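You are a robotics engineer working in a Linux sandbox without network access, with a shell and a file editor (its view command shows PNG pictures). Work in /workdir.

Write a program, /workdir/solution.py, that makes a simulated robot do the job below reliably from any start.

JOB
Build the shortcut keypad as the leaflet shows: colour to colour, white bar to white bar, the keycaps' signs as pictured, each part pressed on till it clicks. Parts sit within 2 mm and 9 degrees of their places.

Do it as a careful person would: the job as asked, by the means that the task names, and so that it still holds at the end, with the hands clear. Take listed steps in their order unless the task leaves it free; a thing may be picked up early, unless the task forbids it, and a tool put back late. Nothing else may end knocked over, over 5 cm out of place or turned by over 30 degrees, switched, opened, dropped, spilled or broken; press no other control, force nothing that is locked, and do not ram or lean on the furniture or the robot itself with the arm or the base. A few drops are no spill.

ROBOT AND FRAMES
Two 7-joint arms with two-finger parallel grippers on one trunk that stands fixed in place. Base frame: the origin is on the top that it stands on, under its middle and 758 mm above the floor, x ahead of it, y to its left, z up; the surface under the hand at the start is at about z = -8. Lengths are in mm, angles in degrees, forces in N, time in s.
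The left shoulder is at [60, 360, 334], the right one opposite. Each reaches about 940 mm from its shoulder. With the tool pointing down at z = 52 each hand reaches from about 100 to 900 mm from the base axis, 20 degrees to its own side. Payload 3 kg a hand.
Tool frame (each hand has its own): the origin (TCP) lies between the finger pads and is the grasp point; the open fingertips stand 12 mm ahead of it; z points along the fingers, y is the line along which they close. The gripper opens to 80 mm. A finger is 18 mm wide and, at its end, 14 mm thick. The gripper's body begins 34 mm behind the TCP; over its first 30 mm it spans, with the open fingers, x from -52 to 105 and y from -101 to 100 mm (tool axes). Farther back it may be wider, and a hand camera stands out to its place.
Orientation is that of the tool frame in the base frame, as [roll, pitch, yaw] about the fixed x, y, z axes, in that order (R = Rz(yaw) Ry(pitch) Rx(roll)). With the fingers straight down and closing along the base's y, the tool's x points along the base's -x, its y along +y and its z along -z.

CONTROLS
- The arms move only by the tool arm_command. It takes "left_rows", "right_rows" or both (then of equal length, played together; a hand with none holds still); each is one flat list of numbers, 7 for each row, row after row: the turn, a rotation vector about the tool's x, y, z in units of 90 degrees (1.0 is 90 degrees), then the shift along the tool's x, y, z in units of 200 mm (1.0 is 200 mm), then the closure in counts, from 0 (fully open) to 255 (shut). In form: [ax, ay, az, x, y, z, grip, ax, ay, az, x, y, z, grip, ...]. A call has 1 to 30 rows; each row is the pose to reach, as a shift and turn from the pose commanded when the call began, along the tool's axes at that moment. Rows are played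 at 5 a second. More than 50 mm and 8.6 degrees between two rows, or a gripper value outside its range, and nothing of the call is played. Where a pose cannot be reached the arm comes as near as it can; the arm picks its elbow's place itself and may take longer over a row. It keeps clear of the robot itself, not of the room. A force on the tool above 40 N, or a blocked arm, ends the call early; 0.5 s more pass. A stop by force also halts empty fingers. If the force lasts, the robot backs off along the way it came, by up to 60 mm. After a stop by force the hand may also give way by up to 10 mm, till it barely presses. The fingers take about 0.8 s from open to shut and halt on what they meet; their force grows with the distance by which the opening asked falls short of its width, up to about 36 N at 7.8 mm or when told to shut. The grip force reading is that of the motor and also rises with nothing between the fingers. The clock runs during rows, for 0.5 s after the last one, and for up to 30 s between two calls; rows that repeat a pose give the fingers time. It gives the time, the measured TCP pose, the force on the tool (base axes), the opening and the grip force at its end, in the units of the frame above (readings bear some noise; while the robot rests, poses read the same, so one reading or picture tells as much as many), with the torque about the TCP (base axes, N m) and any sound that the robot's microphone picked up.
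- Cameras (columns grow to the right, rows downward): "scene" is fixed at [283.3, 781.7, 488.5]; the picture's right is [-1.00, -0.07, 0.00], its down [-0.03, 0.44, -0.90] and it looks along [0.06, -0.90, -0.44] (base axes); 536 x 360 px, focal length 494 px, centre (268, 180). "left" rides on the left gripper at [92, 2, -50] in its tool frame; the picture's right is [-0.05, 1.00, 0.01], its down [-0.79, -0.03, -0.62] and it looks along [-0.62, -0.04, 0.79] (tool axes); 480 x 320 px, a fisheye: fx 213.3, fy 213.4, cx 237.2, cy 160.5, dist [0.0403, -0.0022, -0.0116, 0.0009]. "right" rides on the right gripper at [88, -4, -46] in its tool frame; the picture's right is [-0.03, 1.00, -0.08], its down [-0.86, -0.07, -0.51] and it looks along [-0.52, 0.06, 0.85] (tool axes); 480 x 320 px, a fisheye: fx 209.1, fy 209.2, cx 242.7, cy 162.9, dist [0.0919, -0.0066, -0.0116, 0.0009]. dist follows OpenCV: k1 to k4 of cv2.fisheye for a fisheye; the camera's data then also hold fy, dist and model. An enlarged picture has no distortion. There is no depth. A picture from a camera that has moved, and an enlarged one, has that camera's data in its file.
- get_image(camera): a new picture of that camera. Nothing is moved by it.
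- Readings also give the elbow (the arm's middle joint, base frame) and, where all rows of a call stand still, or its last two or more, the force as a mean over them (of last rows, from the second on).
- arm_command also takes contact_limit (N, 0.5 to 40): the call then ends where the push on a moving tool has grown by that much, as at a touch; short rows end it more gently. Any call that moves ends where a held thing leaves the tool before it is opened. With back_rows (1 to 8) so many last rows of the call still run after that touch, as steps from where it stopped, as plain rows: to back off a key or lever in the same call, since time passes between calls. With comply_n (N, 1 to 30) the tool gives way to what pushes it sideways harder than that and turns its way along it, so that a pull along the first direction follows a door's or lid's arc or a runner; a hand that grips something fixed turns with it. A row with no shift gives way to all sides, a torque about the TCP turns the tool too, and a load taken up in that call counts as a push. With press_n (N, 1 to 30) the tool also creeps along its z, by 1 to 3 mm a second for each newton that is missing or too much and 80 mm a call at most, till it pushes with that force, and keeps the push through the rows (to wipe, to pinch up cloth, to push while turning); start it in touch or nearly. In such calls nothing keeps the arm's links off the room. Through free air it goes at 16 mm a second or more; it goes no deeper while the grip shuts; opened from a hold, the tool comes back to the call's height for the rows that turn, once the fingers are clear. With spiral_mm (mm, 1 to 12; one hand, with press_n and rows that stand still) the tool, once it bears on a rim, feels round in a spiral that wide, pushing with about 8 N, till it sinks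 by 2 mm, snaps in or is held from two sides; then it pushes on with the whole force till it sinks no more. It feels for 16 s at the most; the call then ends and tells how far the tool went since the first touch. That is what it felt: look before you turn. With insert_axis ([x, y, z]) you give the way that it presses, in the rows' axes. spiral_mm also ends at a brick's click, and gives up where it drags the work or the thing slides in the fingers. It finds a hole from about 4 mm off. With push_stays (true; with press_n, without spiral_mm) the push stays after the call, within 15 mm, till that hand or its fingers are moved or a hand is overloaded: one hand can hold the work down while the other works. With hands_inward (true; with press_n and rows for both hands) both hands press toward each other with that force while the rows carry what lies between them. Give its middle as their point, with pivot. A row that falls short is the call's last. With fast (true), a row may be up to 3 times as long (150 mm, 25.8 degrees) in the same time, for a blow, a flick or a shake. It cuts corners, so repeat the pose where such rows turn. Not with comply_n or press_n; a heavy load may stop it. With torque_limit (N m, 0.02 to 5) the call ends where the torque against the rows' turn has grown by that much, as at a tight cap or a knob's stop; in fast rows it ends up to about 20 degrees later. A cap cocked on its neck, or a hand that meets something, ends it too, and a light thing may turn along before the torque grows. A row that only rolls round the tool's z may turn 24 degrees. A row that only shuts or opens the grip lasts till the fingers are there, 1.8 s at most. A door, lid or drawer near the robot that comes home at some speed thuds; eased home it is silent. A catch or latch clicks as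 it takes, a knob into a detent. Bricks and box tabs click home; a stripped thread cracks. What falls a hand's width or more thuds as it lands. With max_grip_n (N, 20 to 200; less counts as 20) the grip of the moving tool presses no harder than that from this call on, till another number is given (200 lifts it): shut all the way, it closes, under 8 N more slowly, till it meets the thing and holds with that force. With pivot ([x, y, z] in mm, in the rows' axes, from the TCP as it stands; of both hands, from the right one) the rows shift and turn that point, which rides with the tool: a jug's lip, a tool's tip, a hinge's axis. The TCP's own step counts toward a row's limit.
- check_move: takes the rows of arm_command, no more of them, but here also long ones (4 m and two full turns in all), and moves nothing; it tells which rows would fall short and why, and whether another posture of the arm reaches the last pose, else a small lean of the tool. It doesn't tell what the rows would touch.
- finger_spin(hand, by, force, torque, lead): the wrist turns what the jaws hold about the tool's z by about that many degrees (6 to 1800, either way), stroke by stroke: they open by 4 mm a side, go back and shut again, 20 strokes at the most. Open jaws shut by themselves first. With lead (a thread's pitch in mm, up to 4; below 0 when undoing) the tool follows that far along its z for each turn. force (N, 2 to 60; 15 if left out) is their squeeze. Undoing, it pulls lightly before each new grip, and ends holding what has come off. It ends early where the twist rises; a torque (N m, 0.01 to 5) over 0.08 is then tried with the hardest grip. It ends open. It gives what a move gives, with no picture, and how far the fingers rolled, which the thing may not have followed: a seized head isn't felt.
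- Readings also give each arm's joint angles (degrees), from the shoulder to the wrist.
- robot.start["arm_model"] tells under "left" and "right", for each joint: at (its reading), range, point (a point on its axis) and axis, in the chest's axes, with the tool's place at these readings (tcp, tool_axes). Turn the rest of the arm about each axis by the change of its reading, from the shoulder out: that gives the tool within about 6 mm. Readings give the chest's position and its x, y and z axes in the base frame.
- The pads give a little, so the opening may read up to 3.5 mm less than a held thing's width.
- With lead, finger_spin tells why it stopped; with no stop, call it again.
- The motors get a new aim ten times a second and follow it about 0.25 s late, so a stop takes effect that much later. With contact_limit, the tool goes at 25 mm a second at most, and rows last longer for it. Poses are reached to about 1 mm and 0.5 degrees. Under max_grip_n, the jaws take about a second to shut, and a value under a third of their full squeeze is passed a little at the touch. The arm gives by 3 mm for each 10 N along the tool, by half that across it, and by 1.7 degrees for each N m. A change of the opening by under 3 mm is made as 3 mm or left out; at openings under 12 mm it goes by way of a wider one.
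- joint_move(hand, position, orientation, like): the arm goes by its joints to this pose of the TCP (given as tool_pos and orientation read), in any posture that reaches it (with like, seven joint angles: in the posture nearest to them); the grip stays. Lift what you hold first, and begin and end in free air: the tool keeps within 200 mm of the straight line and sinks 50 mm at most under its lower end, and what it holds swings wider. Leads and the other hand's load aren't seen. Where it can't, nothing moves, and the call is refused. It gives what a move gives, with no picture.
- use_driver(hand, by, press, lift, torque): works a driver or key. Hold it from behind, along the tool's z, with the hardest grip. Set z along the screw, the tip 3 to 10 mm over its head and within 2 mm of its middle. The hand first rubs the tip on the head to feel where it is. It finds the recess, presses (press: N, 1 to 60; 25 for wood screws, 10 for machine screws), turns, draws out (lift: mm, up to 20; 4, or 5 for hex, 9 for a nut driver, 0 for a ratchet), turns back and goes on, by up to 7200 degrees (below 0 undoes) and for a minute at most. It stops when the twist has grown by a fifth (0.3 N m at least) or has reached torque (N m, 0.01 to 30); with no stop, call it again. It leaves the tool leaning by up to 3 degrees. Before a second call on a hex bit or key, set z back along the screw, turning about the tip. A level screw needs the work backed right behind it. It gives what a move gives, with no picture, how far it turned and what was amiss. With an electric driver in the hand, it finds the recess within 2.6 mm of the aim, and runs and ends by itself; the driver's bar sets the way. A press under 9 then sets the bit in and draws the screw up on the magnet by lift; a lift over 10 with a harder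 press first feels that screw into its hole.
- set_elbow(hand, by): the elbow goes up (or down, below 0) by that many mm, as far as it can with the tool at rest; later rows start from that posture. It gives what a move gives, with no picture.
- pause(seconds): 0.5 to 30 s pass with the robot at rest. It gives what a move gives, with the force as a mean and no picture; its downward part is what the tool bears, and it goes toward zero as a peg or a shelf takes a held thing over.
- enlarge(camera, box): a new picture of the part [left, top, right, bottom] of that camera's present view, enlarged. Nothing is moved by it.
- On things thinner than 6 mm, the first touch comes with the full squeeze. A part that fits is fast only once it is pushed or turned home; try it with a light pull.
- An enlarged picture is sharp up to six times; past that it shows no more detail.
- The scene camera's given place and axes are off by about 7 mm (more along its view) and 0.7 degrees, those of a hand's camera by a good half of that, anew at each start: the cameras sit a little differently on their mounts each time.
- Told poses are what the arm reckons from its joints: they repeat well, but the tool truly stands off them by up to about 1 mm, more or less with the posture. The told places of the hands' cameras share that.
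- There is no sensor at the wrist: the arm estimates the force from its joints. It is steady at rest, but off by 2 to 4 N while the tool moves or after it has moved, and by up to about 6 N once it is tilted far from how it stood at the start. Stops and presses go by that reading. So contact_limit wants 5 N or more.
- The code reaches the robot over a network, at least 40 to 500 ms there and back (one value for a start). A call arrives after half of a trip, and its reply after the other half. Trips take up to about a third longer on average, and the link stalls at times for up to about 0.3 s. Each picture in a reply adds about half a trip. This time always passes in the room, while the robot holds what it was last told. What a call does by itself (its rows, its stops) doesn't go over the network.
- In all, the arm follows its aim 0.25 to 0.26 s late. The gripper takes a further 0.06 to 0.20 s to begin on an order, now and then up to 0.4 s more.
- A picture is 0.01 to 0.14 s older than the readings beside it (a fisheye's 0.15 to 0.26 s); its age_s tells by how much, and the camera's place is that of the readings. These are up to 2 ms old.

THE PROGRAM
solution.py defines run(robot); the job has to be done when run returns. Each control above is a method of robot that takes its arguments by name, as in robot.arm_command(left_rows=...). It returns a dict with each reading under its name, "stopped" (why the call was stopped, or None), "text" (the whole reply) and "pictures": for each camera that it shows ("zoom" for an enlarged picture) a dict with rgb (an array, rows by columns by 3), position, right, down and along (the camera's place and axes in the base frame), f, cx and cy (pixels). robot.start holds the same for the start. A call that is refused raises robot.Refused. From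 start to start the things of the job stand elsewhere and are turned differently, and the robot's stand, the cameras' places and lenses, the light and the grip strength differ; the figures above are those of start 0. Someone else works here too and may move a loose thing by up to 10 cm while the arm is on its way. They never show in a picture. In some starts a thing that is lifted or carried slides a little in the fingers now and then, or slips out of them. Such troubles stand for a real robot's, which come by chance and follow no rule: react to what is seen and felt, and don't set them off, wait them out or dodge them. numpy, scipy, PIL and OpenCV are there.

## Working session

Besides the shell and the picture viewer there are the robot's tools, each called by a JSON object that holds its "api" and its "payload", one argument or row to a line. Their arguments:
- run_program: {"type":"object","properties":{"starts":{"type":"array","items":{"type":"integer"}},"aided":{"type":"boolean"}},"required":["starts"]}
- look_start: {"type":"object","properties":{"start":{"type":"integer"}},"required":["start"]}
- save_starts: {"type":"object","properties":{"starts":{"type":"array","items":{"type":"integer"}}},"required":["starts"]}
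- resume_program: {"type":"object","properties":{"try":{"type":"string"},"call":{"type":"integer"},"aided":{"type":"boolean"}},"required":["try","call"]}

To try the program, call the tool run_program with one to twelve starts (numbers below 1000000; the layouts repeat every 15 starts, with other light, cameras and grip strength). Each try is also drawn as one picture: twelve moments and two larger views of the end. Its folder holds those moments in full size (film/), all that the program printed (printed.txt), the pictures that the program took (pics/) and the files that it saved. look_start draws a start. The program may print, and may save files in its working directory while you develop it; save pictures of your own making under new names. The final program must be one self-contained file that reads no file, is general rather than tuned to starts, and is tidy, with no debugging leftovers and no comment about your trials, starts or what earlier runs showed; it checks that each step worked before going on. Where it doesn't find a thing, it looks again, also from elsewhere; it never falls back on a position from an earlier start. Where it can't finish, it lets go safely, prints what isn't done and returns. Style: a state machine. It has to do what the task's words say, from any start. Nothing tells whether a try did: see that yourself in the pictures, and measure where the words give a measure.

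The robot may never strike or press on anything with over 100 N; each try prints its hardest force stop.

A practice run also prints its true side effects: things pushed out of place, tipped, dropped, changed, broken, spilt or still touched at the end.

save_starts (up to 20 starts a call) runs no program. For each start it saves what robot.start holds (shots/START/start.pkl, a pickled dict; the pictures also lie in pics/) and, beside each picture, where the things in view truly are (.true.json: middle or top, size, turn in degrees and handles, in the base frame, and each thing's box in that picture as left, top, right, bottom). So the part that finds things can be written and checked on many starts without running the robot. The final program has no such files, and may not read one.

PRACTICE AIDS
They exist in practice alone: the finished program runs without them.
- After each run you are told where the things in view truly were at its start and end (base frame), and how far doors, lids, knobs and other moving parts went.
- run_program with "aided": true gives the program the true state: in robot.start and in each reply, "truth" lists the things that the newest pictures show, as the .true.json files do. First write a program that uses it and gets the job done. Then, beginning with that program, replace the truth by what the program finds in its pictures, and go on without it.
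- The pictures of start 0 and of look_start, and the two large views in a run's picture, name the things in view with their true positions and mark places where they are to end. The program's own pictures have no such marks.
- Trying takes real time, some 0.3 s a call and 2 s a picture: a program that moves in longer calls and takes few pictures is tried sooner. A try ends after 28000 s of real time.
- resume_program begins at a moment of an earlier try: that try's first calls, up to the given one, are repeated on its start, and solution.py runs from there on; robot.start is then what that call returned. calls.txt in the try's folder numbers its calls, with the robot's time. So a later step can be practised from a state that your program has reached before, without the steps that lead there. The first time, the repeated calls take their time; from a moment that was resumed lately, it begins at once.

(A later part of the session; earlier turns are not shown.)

```bash
cd /workdir && sed -n 330,660p solution.py
```

```text
        self.told = told
        self.true = told.copy()
        self.calibrated = False


class View:
    """An enlarged, and so undistorted, picture of a hand's camera."""

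    def __init__(self, picture, mount, gap):
        self.rgb = np.ascontiguousarray(picture["rgb"], np.uint8)
        self.f = picture["f"]
        self.centre = np.array([picture["cx"], picture["cy"]]) - 0.5
        self.size = np.array(self.rgb.shape[1::-1])
        self.mount, self.gap = mount, gap
        self.tool = camera_pose(picture) @ inv(mount.told)
        self.log = np.log(self.rgb.astype(np.float32) + np.float32(6 + 0.15 * self.rgb.mean()))

    @property
    def camera(self):
        return self.tool @ self.mount.true

    def pixels(self, local):
        return local[..., :2] / np.maximum(local[..., 2:], 1.0) * self.f + self.centre

    def project(self, points):
        return self.pixels(apply(inv(self.camera), points))

    def on_level(self, pixels, z):
        """Where the rays through these pixels meet the height z."""
        flat = (np.asarray(pixels, float) - self.centre) / self.f
        camera = self.camera
        rays = np.concatenate([flat, np.ones_like(flat[..., :1])], -1) @ camera[:3, :3].T
        return camera[:3, 3] + rays * (z - camera[2, 3]) / np.minimum(rays[..., 2:], -1e-3)

    def sample(self, image, pixels):
        columns, rows = np.clip(np.rint(pixels), 0, self.size - 1).astype(int).T
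        return image[rows, columns]

    def shows(self, pixels, margin=3):
        return ((pixels > margin) & (pixels < self.size - 1 - margin)).all(-1)


def hidden(points, eye, solids):
    """Which points lie behind one of the convex solids, seen from the eye."""
    behind = np.zeros(len(points), bool)
    for walls in solids:
        start = points @ walls[:, :3].T + walls[:, 3] + 0.1
        rise = walls[:, :3] @ eye + walls[:, 3] + 0.1 - start
        meets = -start / np.where(abs(rise) < 1e-9, 1e-9, rise)
        behind |= np.where(rise < 0, meets, 0).max(1, initial=0) < np.where(rise >= 0, meets, 1).min(1, initial=1)
    return behind


class Outline:
    """The edge points of a shape that a view shows; poses are in the camera's frame."""

    def __init__(self, view, shape, pose, blockers=()):
        table, eye = shape.table, inv(pose)[:3, 3]
        sight = unit(eye - table[:, :3])
        first, second = (table[:, 9:12] * sight).sum(1) > 0.03, (table[:, 12:15] * sight).sum(1) > 0.03
        keep = (first != second) | (first & (table[:, 17] > 0))
        keep[keep] = ~hidden(table[keep, :3], eye, shape.solids)
        facing = keep.sum()
        for other, other_pose in blockers:
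            back = inv(other_pose)
            keep[keep] = ~hidden(apply(back @ pose, table[keep, :3]), back[:3, 3], other.solids)
        keep[keep] = view.shows(view.pixels(apply(pose, table[keep, :3])))
        table, sight, outer = table[keep], sight[keep], (first != second)[keep]
        across = unit(np.cross(table[:, 3:6], sight))
        across *= np.sign((across * table[:, 6:9]).sum(1))[:, None]
        bulge = np.where(outer[:, None], -across, unit(table[:, 9:12] + table[:, 12:15]))
        self.view = view
        self.in_sight = keep.sum() / max(facing, 1)
        self.points = table[:, :3] + bulge * table[:, 16:17]
        self.tint = table[:, 15].astype(int)
        self.tints = shape.tints
        self.pixels = self.at(pose)
        along = unit(view.pixels(apply(pose, self.points + 0.1 * table[:, 3:6])) - self.pixels)
        normals = along[:, ::-1] * (1, -1)
        inward = view.pixels(apply(pose, self.points + 0.1 * across)) - self.pixels
        self.normals = normals * np.sign((normals * inward).sum(1))[:, None]
        depth = apply(pose, self.points)[:, 2].mean() if len(table) else pose[2, 3]
        self.px_per_mm = view.f / max(depth, 20.0)

    def at(self, pose):
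        return self.view.pixels(apply(pose, self.points))

    def snap(self, reach):
        """Looks across each edge, up to reach pixels, for the picture's own edge."""
        if not len(self.points):
            self.targets, self.found = self.pixels, np.zeros(0, bool)
            return
        steps = np.arange(-np.ceil(reach) - 4, np.ceil(reach) + 4.1, 0.5)
        along = self.normals[:, ::-1] * (1, -1)
        profile = 0
        for side in np.linspace(-1, 1, 7) * np.clip(0.4 * self.px_per_mm, 1, 4):
            grid = ((self.pixels + side * along)[:, None] + steps[:, None] * self.normals[:, None]).astype(np.float32)
            profile = profile + cv2.remap(self.view.log, grid, None, cv2.INTER_LINEAR, borderMode=cv2.BORDER_REPLICATE)
        slope = gaussian_filter1d(profile, 2.0, axis=1, order=1) * (2 / 7)
        wanted = np.array([contrasts(*t).T if t else np.zeros((3, 2)) for t in self.tints])[self.tint]
        steep = norm(slope, axis=2)
        tinted = (self.tint > 0) & (self.view.sample(self.view.rgb, self.pixels + steps[0] * self.normals).min(1) < GLARE)
        strength = np.sqrt(steep * np.where(tinted[:, None], (slope @ wanted).max(2).clip(0), steep))
        middle, inner = strength[:, 1:-1], steps[1:-1]
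        peaks = (middle >= strength[:, :-2]) & (middle >= strength[:, 2:]) & (abs(inner) <= reach)
        merit = peaks * middle ** 0.7 * np.exp(-0.7 * (inner / reach) ** 2)
        k, rows = merit.argmax(1) + 1, np.arange(len(merit))
        before, top, after = strength[rows, k - 1], strength[rows, k], strength[rows, k + 1]
        offset = steps[k] + 0.25 * np.clip((before - after) / np.minimum(before - 2 * top + after, -1e-9), -1, 1)
        self.targets = self.pixels + offset[:, None] * self.normals
        self.found = peaks[rows, k - 1] & (top > np.where(self.tint > 0, 0.025, 0.04))

    def errors(self, pose):
        return ((self.at(pose) - self.targets) * self.normals).sum(1)[self.found]

    def agreement(self, pose):
        """The share of the edge points that lie on an edge of the picture; small marks weigh more."""
        close = abs(self.errors(pose)) < max(0.8, 0.2 * self.px_per_mm)
        weights = np.maximum(np.bincount(self.tint), 10.0)[self.tint] ** -0.7
        return weights[self.found][close].sum() / max(weights.sum(), 2)

    def off_hue(self, colour):
        """How far the picture's hue just inside the edges of this paint is from that paint's, in steps from paint to paint;
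        for a bare part, from grey."""
        painted = np.array([(tint[0] if tint else None) == colour for tint in self.tints])[self.tint]
        rgb = self.view.sample(self.view.rgb, (self.pixels + 1.2 * self.px_per_mm * self.normals)[painted])
        chroma = (rgb @ CHROMA / (rgb.mean(1, keepdims=True) + 10)).sum(0) / max(len(rgb), 1)
        if colour is None:
            return np.interp(norm(chroma), (0.2, 0.4), (0, 1))
        step = np.interp((bearing(chroma) - HUES["red"]) % 360 + HUES["red"], [*HUES.values(), HUES["red"] + 360], range(7))
        return np.interp(norm(chroma), (0, 0.25), (0.8, min(abs(wrap(step - list(HUES).index(colour), 6)), 1.5)))


def refine(terms, poses_of, start, spread, reaches=(1.0, 0.6, 0.4, 0.4)):
    """Moves the parameters till the shapes' edges lie on the pictures' edges.

    terms: (view, shape, blockers); poses_of(parameters) gives each term's pose in its camera's frame;
    spread: how far each parameter is expected to lie from zero.
    Gives the parameters and each term's agreement.
    """
    x, spread = np.array(start, float), np.asarray(spread, float)
    for reach in reaches:
        outlines = [Outline(view, shape, pose, blockers) for (view, shape, blockers), pose in zip(terms, poses_of(x))]
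        noise, tolerance = [], []
        for outline in outlines:
            pixels = max(reach * outline.px_per_mm, 1.5 + reach)
            outline.snap(pixels)
            noise += [max(0.7, 0.12 * outline.px_per_mm)] * outline.found.sum()
            tolerance += [pixels / 4] * outline.found.sum()

        def errors(at):
            return np.concatenate([outline.errors(pose) for outline, pose in zip(outlines, poses_of(at))])

        now = errors(x)
        slopes = np.array([(errors(x + 1e-3 * step) - now) / 1e-3 for step in np.eye(len(x))]).T
        change = np.zeros(len(x))
        for _ in range(6):
            weight = 1 / (1 + ((now + slopes @ change) / tolerance) ** 2) ** 2 / np.square(noise)
            change = -np.linalg.solve(slopes.T * weight @ slopes + np.diag(spread ** -2),
                                      slopes.T @ (weight * now) + x / spread ** 2)
        x += change
    return x, [outline.agreement(pose) for outline, pose in zip(outlines, poses_of(x))]


def edge_maps(image, tints):
    """For each tint and each of 16 directions, how much of an edge each pixel has (0 to 1)."""
    image = cv2.GaussianBlur(image, (0, 0), 0.7)
    gx, gy = cv2.Sobel(image, cv2.CV_32F, 1, 0, scale=0.125), cv2.Sobel(image, cv2.CV_32F, 0, 1, scale=0.125)
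    maps = np.zeros((len(tints), 16) + image.shape[:2], np.float32)
    for i, tint in enumerate(tints):
        wanted = contrasts(*tint)[0].astype(np.float32) if tint else None
        dx, dy = (gx @ wanted, gy @ wanted) if tint else (gx, gy)
        slopes = [dx * float(np.cos(k * np.pi / 8)) + dy * float(np.sin(k * np.pi / 8)) for k in range(8)]
        slopes = slopes + [-s for s in slopes] if tint else [norm(s, axis=2) for s in slopes] * 2
        for k in range(16):
            excess = np.maximum(slopes[k] - abs(slopes[(k + 4) % 16]), 0)
            maps[i, k] = excess / (excess + 0.08)
    return maps


def search(view, shape, guesses, reach, grain, blockers=()):
    """Slides each guessed pose (camera frame) over the picture, up to reach mm in steps of grain mm.

    Gives (score, index of the guess, shift in pixels), best first.
    """
    outlines = [Outline(view, shape, guess, blockers) for guess in guesses]
    seen = [outline for outline in outlines if len(outline.points) >= 8]
    if not seen:
        return []
    shrink = max(1.0, grain * seen[0].px_per_mm)
    half = int(np.ceil(reach * seen[0].px_per_mm / shrink))
    every = np.vstack([outline.pixels for outline in seen])
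    corner = every.min(0) - (half + 2) * shrink
    extent = np.ceil((every.max(0) - corner) / shrink).astype(int) + half + 3
    warp = np.array([[shrink, 0, corner[0]], [0, shrink, corner[1]]])
    image = cv2.warpAffine(cv2.GaussianBlur(view.log, (0, 0), 0.4 * shrink), warp, (int(extent[0]), int(extent[1])),
                           flags=cv2.INTER_LINEAR | cv2.WARP_INVERSE_MAP, borderMode=cv2.BORDER_REPLICATE)
    windows = sliding_window_view(edge_maps(image, shape.tints), (2 * half + 1,) * 2, axis=(2, 3))
    results = []
    for index, outline in enumerate(outlines):
        if len(outline.points) < 8:
            continue
        some = np.unique(np.linspace(0, len(outline.points) - 1, 160).astype(int))
        cell = np.rint((outline.pixels[some] - corner) / shrink).astype(int) - half
        way = np.rint(bearing(outline.normals[some].T) / 22.5).astype(int) % 16
        votes = windows[outline.tint[some], way, cell[:, 1], cell[:, 0]].mean(0)
        row, column = np.unravel_index(votes.argmax(), votes.shape)
        results.append((float(votes[row, column]), index, (np.array([column, row]) - half) * shrink))
    return sorted(results, key=lambda result: -result[0])



# ---------------------------------------------------------------- spotting things from far

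def blurred(image, sigma):
    return cv2.GaussianBlur(image, (0, 0), sigma)


class TopView:
    """A view redrawn as seen from straight above, true to size at the height z."""

    GRAIN = 2.0

    def __init__(self, view, z):
        middle = view.on_level(view.size / 2, z)[:2]
        corners = view.on_level(view.size * oblong(1, 1, 0, 0.5, 0.5)[:, :2], z)[:, :2].clip(middle - 350, middle + 350)
        x, y = np.meshgrid(*(np.arange(low, high, self.GRAIN) for low, high in zip(corners.min(0), corners.max(0))))
        self.places = np.dstack([x, y, np.full_like(x, z)])
        pixels = view.project(self.places).astype(np.float32)
        smooth = blurred(view.log, 0.4 * self.GRAIN * view.f / (view.camera[2, 3] - z))
        self.log = cv2.remap(smooth, pixels, None, cv2.INTER_LINEAR, borderMode=cv2.BORDER_REPLICATE)
        self.chroma = self.log @ CHROMA - np.median(view.log @ CHROMA, axis=(0, 1)).clip(-0.12, 0.08)
        self.valid = view.shows(pixels)

    def moved(self, image, offset):
        """At each place, what the image holds this far (mm) from it."""
        warp = np.c_[np.eye(2), -np.rint(offset[:2] / self.GRAIN)]
        return cv2.warpAffine(image, warp, image.shape[1::-1], flags=cv2.INTER_NEAREST, borderMode=cv2.BORDER_REPLICATE)

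    def peaks(self, score, least):
        score = (score * self.valid).astype(np.float32)
        return list(zip(*np.nonzero((score >= cv2.dilate(score, np.ones((15, 15)))) & (score > least))))

    def ring(self, radius):
        """At each place, how much of an edge runs round it at this radius."""
        edges = edge_maps(self.log, [None])[0]
        return np.mean([self.moved(edge, offset) for edge, offset in zip(edges, disc(radius, 0, sides=16))], 0)

    def cases(self):
        """(score, pose) wherever the six colours lie as on the case."""
        wanted = np.array([unit(chroma_of(colour)) for colour in SOCKETS])
        wanted = ((wanted - wanted.mean(0)) / norm(wanted - wanted.mean(0))).astype(np.float32)
        chroma, yaws, scores = blurred(self.chroma, 6 / self.GRAIN), range(0, 360, 5), []
        for yaw in yaws:
            seen = np.array([self.moved(chroma, apply(upright((0, 0, 0), yaw), (*xy, 0))) for xy in SOCKETS.values()])
            seen -= seen.mean(0)
            scores.append(np.einsum("kijc,kc->ij", seen, wanted) / np.sqrt(np.einsum("kijc,kijc->ij", seen, seen) + 0.02))
        best, which = np.max(scores, 0), np.argmax(scores, 0)
        return [(best[at], upright(self.places[at], yaws[which[at]])) for at in self.peaks(best, 0.55)]

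    def parts(self, part):
        """(score, pose) wherever a patch of the part's colour and size stands out."""
        chroma = blurred(self.chroma, 3 / self.GRAIN)
        log = blurred(self.log - 0.85 * self.log.mean(2, keepdims=True), 2.5 / self.GRAIN)
        likeness = grey = np.exp(-(norm(chroma - (-0.03, -0.06), axis=2) / 0.3) ** 2)
        if part.colour:
            paint = chroma_of(part.colour)
            likeness = np.exp(-(chroma @ (unit(paint)[::-1] * (1, -1)) / 0.17) ** 2)
            likeness *= np.clip(chroma @ paint / (0.8 * paint @ paint), 0, 1) ** 2
        if part.kind == "switch":  # a tipped one may show little but its dark base
            brightness = blurred(self.log.mean(2), 3 / self.GRAIN)
            likeness = np.maximum(likeness, grey * np.clip(blurred(brightness, 10 / self.GRAIN) - brightness, 0, 0.3))
        steps = [norm(self.moved(log, offset) - log, axis=2) for offset in disc(part.extent[0] / 2 + 6, 0, sides=12)]
        apart = np.sort(steps, axis=0)[:8].mean(0)
        apart /= apart + 0.25
        if part.round:  # a fallen one may have the desk's colour, but has no other edges near it
            hub, rim, beyond = (self.ring(radius) for radius in (4, part.extent[0] / 2, part.extent[0]))
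            apart = np.maximum((apart + rim - hub) / 2, rim - 1.5 * beyond)
        score = likeness * apart
        return [(score[at], frame(self.places[at])) for at in self.peaks(score, 0.08)]


def densest(spots, near):
    """The middle of the strongest cluster of (score, pose); those far from the point near count less."""
    places = np.array([near] + [pose[:3, 3] for _, pose in spots])
    weights = np.array([0.01] + [score for score, _ in spots]) / (1 + (norm(places - near, axis=1) / 350) ** 4)
    middle = places[((norm(places[:, None] - places, axis=2) < 110) @ weights ** 2).argmax()]
    for _ in range(2):
        middle = np.average(places, 0, weights * (norm(places - middle, axis=1) < 125))
    return middle


def stereo_points(views):
    """Points on the edges of whatever stands about, by matching views from different places."""
    greys, masks = [], []
    for view in views:
        grey = blurred(view.log.mean(2), 0.8)
        greys.append(grey - blurred(grey, 3))
        mask = np.ones(grey.shape, np.uint8)
        corners = view.pixels(apply(inv(view.mount.true), finger_shape(view.gap).corners))
        for finger in np.split(corners.clip(-5000, 5000).astype(np.int32), 2):
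            cv2.fillConvexPoly(mask, cv2.convexHull(finger), 0)
        masks.append(cv2.erode(mask, np.ones((15, 15))))
    clouds = []
    for view, grey, mask in zip(views, greys, masks):
        texture, eye = blurred(grey ** 2, 2.5), view.camera[2, 3]
        heights = eye - 1 / np.linspace(1 / (eye + 50), 1 / (0.35 * eye), 200)
        square, costs = view.size / 2 + oblong(100, 100, 0)[:, :2], []
        for z in heights:
            misfits = []
            for other, other_grey, other_mask in zip(views, greys, masks):
                if other is not view:
                    warp = cv2.getPerspectiveTransform(np.float32(other.project(view.on_level(square, z))), np.float32(square))
                    seen = cv2.warpPerspective(np.where(other_mask, other_grey, 3), warp, grey.shape[::-1], borderValue=3)
                    misfits.append(np.minimum(blurred((seen - grey) ** 2, 2.5) / (texture + 1e-6), 1))
            costs.append(np.uint8(255 * (np.sum(misfits, 0) - np.max(misfits, 0)) / (len(misfits) - 1)))
        rows, columns = np.nonzero((mask > 0) & (texture > 0.007 ** 2))
        costs = np.array([cost[rows, columns] for cost in costs]).T
        best = costs.argmin(1)
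        rival = np.where(abs(np.arange(len(heights)) - best[:, None]) > 4, costs, 255).min(1)
        sure = (costs.min(1) < 64) & (costs.min(1) < 0.4 * rival)
        clouds.append(view.on_level(np.c_[columns, rows][sure], heights[best[sure], None]))
    points = np.vstack(clouds)
    witnesses = sum(cKDTree(cloud).query(points)[0] < 4 for cloud in clouds if len(cloud))
    return np.unique(np.rint(points[witnesses >= 2] / 3), axis=0) * 3


# ---------------------------------------------------------------- arms

DOWN = np.diag([-1.0, 1.0, -1.0, 1.0])
FINGERTIP = 12.0
```

```bash
cd /workdir && sed -n 1520,1810p solution.py
```

```text
            if min(enough, 0) < room < enough:
                routes.append((room, stations))
        return next((stations for _, stations in sorted(routes, key=lambda r: -r[0]) if arm.reaches(*stations)), None)


# ---------------------------------------------------------------- the state machine

PATIENCE = 40
NUDGES = (0, 0, 0.7, -0.7, 0)
ROUNDED = 0.4  # by so much its rounded edges make a held keycap seem farther from the camera
SLIDES = (0, 0, 35, -35)
STANDPOINTS = ((0, 0, 0), (20, -130, 0), (20, 130, 0), (-90, 0, 0), (100, 0, 0))
TOUCH = 8


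class Job:
    """Each state is a method that checks its own work and gives the next state; a Trouble leads to recover."""

    def __init__(self, robot):
        self.robot = robot
        self.arms = [Arm(robot, side) for side in ("left", "right")]
        self.bench = Bench()
        self.planner = Planner(self.bench, self.arms)
        self.plan = self.held = self.gripped = None
        self.attempt = []
        self.mapped = False
        self.rounds = self.looks = self.probes = self.pushes = self.surveys = self.slides = 0

    def run(self):
        state = self.park
        while state:
            try:
                state = state()
            except (Trouble, self.robot.Refused) as trouble:
                print(f"Setback in {state.__name__}: {trouble}")
                self.rounds += 1
                state = None if state == self.finish else self.recover if self.rounds <= PATIENCE else self.finish
        missing = [part.name for part in self.bench.parts if not part.seated]
        print("Not fitted: " + ", ".join(missing) if missing else "The keypad is built.")

    # Helpers

    def route(self, goal):
        """A way to the goal with the fingers, and what they hold, above all the parts."""
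        below = apply(self.held, self.plan.part.shape.corners)[:, 2].max() if self.arm.holding else FINGERTIP
        return self.planner.route(self.arm, goal, 450 if self.arm.pose[2, 3] > 600 else self.bench.level + HEADROOM + below)

    def relax(self, place=None):
        """Eases the arm, on the spot or on the way to a place, as far as the hand has room to sway."""
        arm, room, start = self.arm, self.planner.hand_room, self.arm.pose
        floor = min(lowest(start) - 4, self.bench.level + HEADROOM + 16 * (place is None))
        enough = min(room(arm, start), 30) - 4
        arm.relax(start[:3, 3] if place is None else place, lambda tool: lowest(tool) > floor and room(arm, tool) > enough)

    def travel(self, stations, slack):
        """Goes by these stations, if there are any, and eases the arm; tells whether it got there."""
        if stations:
            with suppress(Jam):
                self.arm.go(*stations, slack=slack)
                self.relax()
                return True
        return False

    def move(self, goal):
        if not self.travel(self.route(goal), 4):
            self.loosen(0.6)
            if not self.travel(self.route(goal), 4):
                raise Trouble("no way leads there")

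    def view_from(self, goals):
        """Travels to the first of these high poses that is free and in reach; tells whether it got there."""
        routes = (self.route(goal) for goal in goals if self.planner.hand_room(self.arm, goal) > 20 and self.arm.reaches(goal))
        return self.travel(next(filter(None, routes), None), 45)

    def loosen(self, bearable=1.3):
        """If the arm is more cramped than that, takes the hand to where it can be eased; by the joints, if rows stall."""
        arm, start = self.arm, self.arm.pose
        places = [np.r_[arm.handy(place), max(start[2, 3], self.bench.level + 95) + higher]
                  for higher in (0, 100, -40) for place in (start[:3, 3], self.bench.hub())]
        if arm.cramp > bearable and not self.view_from(frame(place - start[:3, 3]) @ start for place in places):
            for place in places:
                if arm.cramp > bearable:
                    self.relax(place)
        if arm.cramp > max(bearable, 2.5) and arm.pose[2, 3] < self.bench.level + 250 and self.planner.hand_room(arm, raised(arm.pose, 100)) > 0:
            arm.heave(100)
            self.relax()

    def use(self, arm):
        """Makes this arm the working one and parks the other, its shoulder's narrow side toward a case that lies near."""
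        other, case = self.planner.other(arm), self.bench.case
        other.park(35 * (case.found and other.radius(self.bench.centre(case)) < 300))
        self.arm = arm

    def overlook(self, target, distance, heading, tilt):
        """Takes the camera to look at the target from high up, as nearly so as the arm can."""
        choices = itertools.product((0, 25, -25), (0, 50, 100), (0, 12), (0, 60, -80))
        goals = [self.arm.aimed(target + (ahead, 0, 0), distance + farther, heading + turn, tilt + lean)
                 for turn, ahead, lean, farther in choices]
        for bearable in (1.3, 0):
            self.loosen(bearable)
            if not self.arm.holding:
                self.arm.opening = 80
            if self.view_from(goals):
                return
        raise Trouble("no view from above is in reach")

    def withdraw(self):
        """Takes the hand high over the work, or as near to that as is handy."""
        self.overlook(np.r_[self.arm.handy(self.bench.hub()), self.bench.level], 380, 0, 28)

    def close_up(self, part, margin):
        return self.arm.look(around(self.bench.centre(part), norm(part.extent) / 2 + margin))

    def spot_case(self, tops):
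        """Checks the likeliest places for the case in enlarged pictures."""
        bench = self.bench
        for _, guess in sorted((case for top in tops for case in top.cases()), key=lambda case: -case[0])[:5]:
            view = self.arm.look(around(guess[:3, 3], 85))
            pose, agreement = bench.find_case(view, guess, 22, range(-27, 28, 3))
            if agreement > SURE:
                bench.place_case(upright(view.on_level(view.project(pose[:3, 3]), bench.level), yaw_of(pose)))
                return True
        return False

    def spot_parts(self, wanted, overview):
        """Checks the likeliest places for these parts in enlarged pictures; gives (part, merit, pose)."""
        bench, views, sightings = self.bench, [], []
        top, strays = TopView(overview, bench.level + 12), len(wanted) < 4
        taken = [overview.on_level(overview.project(bench.centre(part)), bench.level + 12)
                 for part in bench.parts if part.found and not part.seated]
        for part in wanted:
            spots = [(score - bench.doubt(part, pose[:3, 3]), pose[:3, 3]) for score, pose in top.parts(part)
                     if all(norm(pose[:3, 3] - other) > 10 for other in taken)]
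            for score, spot in sorted(spots, key=lambda spot: -spot[0])[:4 if part.colour and not strays else 8]:
                view = next((v for v in views if v.shows(v.project(around(spot, part.extent[0]))).all()), None)
                if view is None:
                    view = self.arm.look(around(spot + np.clip(top.places.mean((0, 1)) - spot, -35, 35), 80))
                    views.append(view)
                guess = frame((*spot[:2], bench.floors()[0]))
                pose, agreement = bench.find_loose(view, part, guess, part.extent[0] / 2 + 2, strays)
                merit = agreement + (score - bench.doubt(part, spot)) / 2
                if merit > SURE:
                    sightings.append((part, merit, pose))
                if strays and part.colour and min(merit, agreement) > CLEAR:
                    break
        return sightings

    def track_held(self):
        """Measures how the part sits in the fingers; unless it has slid, the grip's height counts too."""
        bench, part = self.bench, self.plan.part
        view = self.close_up(part, 6)
        pose, agreement = bench.find_held(view, part, self.held)
        if agreement < SURE * (0.7 if alike(pose, view.tool @ self.held, 1.2, 3) else 1):
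            raise Trouble(f"the {part.name} is not seen in the fingers")
        sunk = (view.tool @ self.gripped - pose)[2, 3]
        part.pose = bench.levelled(view, part, pose, 0.6 * sunk * (abs(sunk) < 1))
        self.held = inv(view.tool) @ part.pose
        if not alike(self.held, inv(self.plan.grasp), 7, 20) or tilt_of(self.goal() @ DOWN) > 2 * LEAN:
            raise Trouble(f"the {part.name} has slid too far")

    def case_view(self):
        """A picture of the part and of the case's marks near its seat."""
        bench, part = self.bench, self.plan.part
        marks = bench.case.shape.table[:, :3]
        marks = bench.points(bench.case.pose, marks[norm(marks - part.seat, axis=1) < (85 if part.round else 60)])
        return self.arm.look(np.vstack([marks, around(bench.centre(part), 20)]))

    def goal(self):
        """The tool's pose once the held part is where the plan wants it."""
        plan = self.plan
        return (spun(self.bench.seat(plan.part), plan.yaw) if plan.rest is None else plan.rest) @ inv(self.held)

    def plan_slide(self, shift):
        """Plans to slide the case by this much, if that is worth while and can be done; tells whether so."""
        if self.slides < len(SLIDES) and norm(shift) > 8:
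            plan = self.planner.sliding(self.arm, shift)
            if plan.cost < 10:
                self.plan = plan
                return True
        return False

    def let_go(self):
        part = self.plan.part
        part.pose, self.gripped = self.arm.pose @ self.held, None
        self.arm.ease()
        self.arm.open(self.planner.finger_room(part, part.pose, inv(self.held))[0])
        self.lift()

    def lift(self):
        """Rises clear of the parts, and out of a steep lean, in which the wrist is near its end."""
        pose, z = self.arm.pose, self.bench.level + HEADROOM + FINGERTIP + 8
        if pose[2, 3] < z and tilt_of(pose @ DOWN) > 2 * LEAN:
            pose = tool_pose(pose[:3, 3], yaw_of(pose @ DOWN))
        self.arm.go(at_height(pose, max(pose[2, 3], z)), step=12, slack=10)

    # States

    def park(self):
        for arm in self.arms[::-1]:
            arm.park()
        return self.choose

    def choose(self):
        """Picks the next thing to do."""
        bench = self.bench
        part = next((part for part in bench.parts if not part.seated), None)
        self.rounds += 1
        if part is None or self.rounds > PATIENCE:
            return self.finish
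        if not bench.case.found:
            return self.scout if bench.case.pose is None else self.find_case
        if not self.mapped:
            return self.map_room
        if not self.arm.mount.calibrated:
            return self.calibrate
        if not bench.touched:
            return self.touch
        fallen = bench.on_desk(part, part.pose)
        if not fallen and self.plan_slide(self.planner.off_feet()):
            return self.slide_case
        if not part.found:
            return self.survey
        self.plan = self.planner.best(part, self.arm)
        if self.plan_slide(self.planner.off_part(self.plan) if fallen else self.planner.into_the_open(part, self.arm)):
            return self.slide_case
        if self.plan.cost > UNSAFE:
            bench.give_up_place(part)
            self.planner.mishaps, self.mapped = [], self.rounds < PATIENCE / 2
            raise Trouble(f"there is no safe way to take the {part.name}")
        return self.approach if self.plan.arm is self.arm else self.change_arm

    def scout(self):
        """Looks over the whole desk for the case and the cluster of parts, and picks the arm for them."""
        bench = self.bench
        for side, x, y in ((0, 290, 80), (1, 290, -80), (0, 380, 200), (1, 380, -200)):
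            self.use(self.arms[side])
            self.arm.go(self.arm.aimed(np.array([x, y, 0]), 540, 0, 32))
            self.arm.relax(self.arm.pose[:3, 3])
            tops = [TopView(self.arm.look(disc(230, bench.level, x, across)), bench.level) for across in (-330, 0, 330)]
            if not self.spot_case(tops):
                continue
            spots = []
            for part in bench.parts[1:7]:
                seen = [spot for top in tops for spot in top.parts(part) if not alike(spot[1], bench.case.pose, 75, 180)]
                spots += sorted(seen, key=lambda spot: -spot[0])[:5]
            cluster = densest(spots, bench.centre(bench.case))
            for part in bench.parts:
                part.pose, part.expected = frame(cluster), cluster
            work = np.vstack([disc(100, 0, *cluster[:2])] + [bench.seat(part)[:3, 3] for part in bench.parts])
            self.use(min(self.arms, key=lambda arm: max(map(strain, arm.radius(work))) - arm.radius(work).min() / 1000))
            return self.choose
        print("The case was not found.")
        return self.finish

    def map_room(self):
        """Finds the tall things that the hand has to keep off."""
        bench, views = self.bench, []
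        target = bench.hub() + (120, -30, 0)
        for offset in ((30, 70, 0), (80, 0, 0), (30, -70, 0), (-10, 10, 0)):
            self.overlook(target + offset, 470, 0, 12)
            views.append(self.arm.look(oblong(440, 620, bench.level, target[0] + 60, target[1])))
        points = stereo_points(views)
        points = points[(points[:, 2] > bench.level + 34) & np.all([arm.radius(points) > 150 for arm in self.arms], 0)]
        points = points[cKDTree(points).query_ball_point(points, 8, return_length=True) >= 4]
        bench.room, self.mapped = np.unique(np.rint(points / 8), axis=0) * 8, True
        return self.choose

    def find_case(self):
        """Looks for the case around its last place."""
        bench = self.bench
        self.surveys += 1
        centre = bench.centre(bench.case)
        self.overlook((centre + bench.hub()) / 2, 400, (0, 35, -35)[self.surveys % 3], 26)
        if not self.spot_case([TopView(self.arm.look(around(centre, 220)), bench.level)]):
            raise Trouble("the case is not in view")
        return self.carry if self.arm.holding else self.choose

    def calibrate(self):
        """Views the case from all round, which shows how the camera truly sits and how large the kit is."""
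        arm, bench, sightings, reached = self.arm, self.bench, [], 0
        easy = bearing(bench.case.pose[:2, 3] - arm.shoulder) + arm.easy_heading
        arm.opening, arm.misses = 80, arm.misses + 1
        for turn, tilt, distance in ((-120, 0, 250), (-70, 0, 150), (-20, 25, 270), (25, 15, 160), (75, 0, 150), (120, 0, 220)):
            if not self.view_from(arm.aimed(bench.case.pose[:3, 3], away, easy + turn, lean)
                                  for away, lean in ((distance, tilt), (150, 0), (250, 0), (330, 15))):
                continue
            reached += 1
            view = arm.look(bench.points(bench.case.pose, 1.2 * MARKS))
            pose, agreement = bench.find_case(view, bench.case.pose, 15, (0, -2.5, 2.5))
            if agreement > SURE:
```

```bash
cd /workdir && sed -n 1810,2083p solution.py
```

```text
            if agreement > SURE:
                sightings.append((view, bench.seen(view, pose)))
                bench.place_case(pose)
        if reached < 4 and arm.misses > 1:
            return self.change_arm
        bench.case.found = False
        if len(sightings) < 4:
            raise Trouble("the case was seen from too few sides")
        bench.calibrate(arm.mount, sightings)
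        arm.misses = 0
        return self.choose

    def touch(self):
        """Feels the height of the case's top, which the pictures don't tell well."""
        arm, bench = self.arm, self.bench
        spots = bench.points(bench.case.pose, [(x, -18, CASE_TOP[0, 2]) for x in (-15, 15, 45)]) + (0, 0, FINGERTIP)
        goal = min((tool_pose(spot, heading) for spot in spots for heading in range(0, 360, 30)),
                   key=lambda tool: self.planner.reach_cost(arm, tool))
        self.attempt = [Mishap(arm, goal, 40, 6)]
        arm.open(0)
        self.move(raised(goal, 10))
        for _ in range(12):
            before = arm.pose[2, 3]
            arm.rise(-2, step=0.4)
            if arm.force[2] > arm.unloaded[2] + 3 and arm.pose[2, 3] > before - 0.7:
                bench.correct_height(arm.mount, arm.pose[2, 3] - goal[2, 3])
                bench.touched = True
                self.lift()
                return self.choose
        bench.case.found = False
        raise Trouble("the case's top was not felt")

    def slide_case(self):
        """Draws the case a little way over the desk; if something is in the way, aslant the next time."""
        arm, bench, plan = self.arm, self.bench, self.plan
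        shift = apply(upright((0, 0, 1), SLIDES[self.slides]), (plan.rest - bench.seat(plan.part))[:3, 3])
        self.slides += 1
        arm.opening = opening = self.planner.finger_room(plan.part, bench.seat(plan.part), plan.grasp)[0]
        self.move(at_height(bench.seat(plan.part) @ plan.grasp, bench.level + HEADROOM + FINGERTIP))
        goal = raised(bench.seat(plan.part) @ plan.grasp, -5 * (not plan.part.seated))
        if arm.rise(goal[2, 3] - arm.pose[2, 3], contact_limit=TOUCH):
            raise Trouble("the way down to the case is blocked")
        arm.open(0)
        start = arm.pose
        arm.play(arm.path(frame(shift) @ start, frame(shift) @ start, step=4), contact_limit=12)
        bench.place_case(frame((*(arm.pose - start)[:2, 3], 0)) @ bench.case.pose)
        bench.case.found = False
        arm.open(opening)
        self.lift()
        return self.choose

    def survey(self):
        """Looks from above for the parts whose places aren't known, from another side each time; at last for all anew."""
        bench, sightings = self.bench, []
        anew = self.surveys >= 6 or not len(self.planner.tray)
        lost = [part for part in bench.parts if not part.seated and (anew or not part.found)]
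        bench.share_out(lost, sightings)
        for _ in range(3):
            wanted = [part for part in lost if not part.found]
            if not wanted or lost[0].found and not anew:
                break
            centre = np.r_[wanted[0].expected[:2], bench.level]
            aside = STANDPOINTS[self.surveys % len(STANDPOINTS) * (not anew)]
            self.overlook(centre + aside, 380, (0, 35, -35)[self.surveys % 3], 28)
            overview = self.arm.look(disc(170 + 30 * (self.surveys % 4), bench.level, *centre[:2]))
            sightings += self.spot_parts(wanted, overview)
            bench.share_out(lost, sightings)
            self.surveys += 1
        if not len(self.planner.tray):
            if sum(part.found for part in bench.parts) < 10:
                bench.share_out(lost, [])
                raise Trouble("most parts are not in view")
            bench.find_board(overview)
            self.planner.lay_out_tray()
        return self.choose

    def change_arm(self):
        self.withdraw()
        self.use(self.planner.other(self.arm))
        self.withdraw()
        return self.choose

    def approach(self):
        """Measures the part from above and again from right over it."""
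        arm, bench, part, grasp = self.arm, self.bench, self.plan.part, self.plan.grasp
        self.held, self.probes, self.pushes = inv(grasp), 0, 0
        looks, self.looks = self.looks + 1, 0
        self.attempt = [Mishap(arm, part.pose @ grasp, 6, 6), Mishap(arm, part.pose @ grasp, 180, 1)]
        arm.opening, planned = self.planner.finger_room(part, part.pose, grasp)[0], part.pose
        for far in (True, False):
            self.loosen(1.3 if far else 3)
            goal = at_height(part.pose @ grasp, bench.level + HEADROOM + FINGERTIP)
            if not far:
                self.move(goal)
            elif not self.view_from(raised(goal, 50) @ frame((-ahead, 0, 0)) for ahead in (50, 25, 0)):
                self.move(goal)
            view = self.close_up(part, 22 if far else 4)
            pose, agreement = bench.find_again(view, part, 18 if far else 3)
            confirmed = alike(pose, planned, 5, 12) and (tilt_of(pose) > TIPPED) == part.tipped
            if agreement < (SURE if confirmed or looks < 3 else CLEAR):
                bench.give_up_place(part)
                raise Trouble(f"the {part.name} is not where it was")
            part.pose, part.expected = pose, pose[:3, 3]
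            if not confirmed:
                self.looks = looks
                return self.choose
        if alike(pose, bench.seat(part), 15, 180):
            bench.track_case(self.case_view(), 10)
        return self.grip if bench.stand_off(view, part, pose) is None else self.check

    def grip(self):
        arm, part, grasp = self.arm, self.plan.part, self.plan.grasp
        goal, opening = part.pose @ grasp, arm.opening
        if not self.route(self.goal()):
            self.attempt = [Mishap(arm, self.goal(), 6, 6), Mishap(arm, goal, 6, 2)]
            raise Trouble(f"the {part.name} can't be carried there with this grasp")
        self.attempt = [Mishap(arm, goal, 6, 3), Mishap(arm, self.goal(), 20, 1.5)]
        arm.centre(goal, 0.6)
        arm.rise(goal[2, 3] - arm.pose[2, 3], contact_limit=TOUCH)
        if arm.pose[2, 3] > goal[2, 3] + 1.5:
            self.attempt = [Mishap(either, spun(goal, turn), 26, 8) for either in self.arms for turn in (0, 180)]
            raise Trouble(f"the way down to the {part.name} is blocked")
        arm.grip(self.planner.width(part, grasp))
        if part.tipped and not arm.holding:
            arm.grip(part.extent.min())
        if not arm.holding:
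            arm.open(opening)
            if part.tipped:
                self.bench.give_up_place(part)
            raise Trouble(f"the fingers missed the {part.name}")
        self.held = self.gripped = inv(arm.pose) @ part.pose
        self.lift()
        return self.carry if self.plan.rest is None else self.set_down

    def carry(self):
        """Takes the part high over its seat and makes sure of it and of the case."""
        arm, part = self.arm, self.plan.part
        self.move(raised(self.goal(), HEADROOM - part.seat[2]))
        if not arm.holding:
            raise Trouble(f"the {part.name} has left the fingers")
        part.pose = arm.pose @ self.held
        self.bench.track_case(self.case_view(), 6)
        self.track_held()
        return self.align

    def align(self):
        """Lines the part up just over its seat; after a miss, a little nearer or farther, which pictures tell least."""
        arm, part = self.arm, self.plan.part
        for _ in range(3):
            goal = raised(self.goal(), part.travel + 1.6)
            arm.go(at_height(goal, max(arm.pose[2, 3], goal[2, 3])), goal, step=10)
            if arm.force[2] > TOUCH - 1.5:
                raise Trouble(f"the {part.name} touches too early")
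            part.pose = arm.pose @ self.held
            self.bench.track_case(self.case_view(), 3)
            self.track_held()
            if alike(raised(self.goal(), part.travel + 1.6), arm.pose, 1.5, 2):
                aim = frame((self.goal() @ self.held - part.pose)[:3, 3]) @ arm.pose
                arm.centre(aim @ frame((NUDGES[self.probes] - ROUNDED * (part.kind == "keycap"), 0, 0)), 0.25)
                return self.insert
        raise Trouble(f"the {part.name} does not stay in line")

    def insert(self):
        """Lowers the part lightly into its seat, giving way to the bevels; the last try feels round for the way in."""
        arm, part = self.arm, self.plan.part
        entered, arm.clicked = self.goal()[2, 3] + part.entry, False
        self.probes += 1
        last = self.probes == len(NUDGES)
        arm.rise(entered - 1.2 - arm.pose[2, 3])
        for _ in range(4):
            if arm.pose[2, 3] > entered:
                arm.rise(-np.clip((arm.unloaded[2] + TOUCH - arm.force[2]) / STIFFNESS, 0, 0.6), arm.give)
        if last and arm.pose[2, 3] > entered:
            arm.feel()
        if arm.clicked or arm.pose[2, 3] <= entered:
            return self.press
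        arm.ease()
        arm.rise(2)
        if last or not arm.holding:
            raise Trouble(f"the {part.name} does not go in")
        return self.align

    def press(self):
        """Presses a keycap or a knob home. A part that sinks into the case is only let down onto its catch,
        to be pushed from above: in the grip, its click could jolt the hand or dash the fingers on the case."""
        arm, part = self.arm, self.plan.part
        if part.round:
            arm.opening = 0
        arm.press(24 if part.seat[2] > 0 else arm.unloaded[2] + 5.5, self.goal()[2, 3] - 1.2)
        self.let_go()
        return self.check

    def check(self):
        """Sees whether the part sits; with no click heard, that takes a push and a plain sight of it."""
        bench, part = self.bench, self.plan.part
        part.pose, part.expected = bench.seat(part), bench.seat(part)[:3, 3]
        bench.track_case(self.case_view(), 8)
        view = self.close_up(part, 7)
        fits = [bench.settle(view, part, raised(bench.seat(part), height), (2, 2, 2, 0.1, 0.1, 3), (0.7, 0.5, 0.4, 0.4))
                for height in np.arange(0, part.travel, 0.8)]
        pose, agreement = max(fits, key=lambda fit: fit[1])
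        height = bench.stand_off(view, part, pose)
        if agreement < 0.9 * SURE or height is None:
            raise Trouble(f"the {part.name} is not seen on its seat")
        part.pose = raised(bench.seat(part), height)
        if height > (0.9 if self.arm.clicked else 0.5 if self.pushes and agreement > 1.2 * SURE else -9):
            return self.push
        part.seated, part.pose = True, bench.seat(part)
        self.rounds = self.surveys = 0
        self.planner.mishaps, self.attempt, bench.decoys = [], [], []
        return self.choose

    def push(self):
        """Presses on the part's top with the shut fingers, with the other tip each time."""
        arm, bench, part = self.arm, self.bench, self.plan.part
        self.pushes += 1
        if self.pushes > 3:
            raise Trouble(f"the {part.name} does not click")
        top = bench.points(at_height(bench.seat(part), part.pose[2, 3]), (0, 0, part.shape.table[:, 2].max()))
        tips = apply(arm.pose, [(np.clip(-40 * arm.pose[2, 0], -7.5, 7.5), side * (-1) ** self.pushes, FINGERTIP) for side in (4, -4)])
        goal = min((frame(top - tip) @ arm.pose for tip in tips), key=lambda tool: max(self.planner.reach_cost(arm, tool), 3))
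        arm.opening = 0
        arm.go(arm.pose, raised(goal, 8))
        arm.open(0)
        arm.clicked = False
        arm.rise(-10)
        arm.press(35, arm.pose[2, 3] - part.travel)
        self.lift()
        arm.open(30)
        return self.check

    def set_down(self):
        """Leaves the held part at the plan's resting place; if it touches early there and elsewhere, it has slid."""
        arm, goal = self.arm, self.goal()
        self.probes += 1 + (tilt_of(self.plan.rest) > TIPPED)
        self.attempt = [Mishap(arm, goal, 20, 4)]
        self.move(raised(goal, 16))
        arm.rise(-16.3, contact_limit=TOUCH)
        if arm.pose[2, 3] > goal[2, 3] + 2.4 * self.probes:
            raise Trouble(f"something lies under the {self.plan.part.name}")
        self.let_go()
        return self.choose

    def recover(self):
        """Gets the hand clear and empty."""
        arm, plan = self.arm, self.plan
        if self.bench.case.pose is None:
            return self.park
        self.planner.mishaps, self.attempt = self.planner.mishaps + self.attempt, []
        with suppress(Trouble):
            self.lift()
        if arm.holding:
            if not self.bench.case.found and self.rounds < PATIENCE / 2:
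                return self.find_case
            self.plan = self.planner.resting(arm, plan.part, inv(self.held), self.planner.free_spots(plan.part))
            return self.set_down
        if self.gripped is not None:
            plan.part.expected, plan.part.found = arm.pose[:3, 3], False
            self.gripped, self.slides = None, 0
        return self.choose

    def finish(self):
        """Lets go of anything held and takes the hand well clear."""
        arm = self.arm
        if arm.holding:
            arm.rise(self.bench.level - 20 - arm.pose[2, 3], contact_limit=TOUCH)
            arm.open(arm.gap + 8)
        arm.rise(max(self.bench.level + 110 - arm.pose[2, 3], 0), step=20)
        if self.bench.case.pose is not None:
            self.withdraw()


def run(robot):
    Job(robot).run()
```

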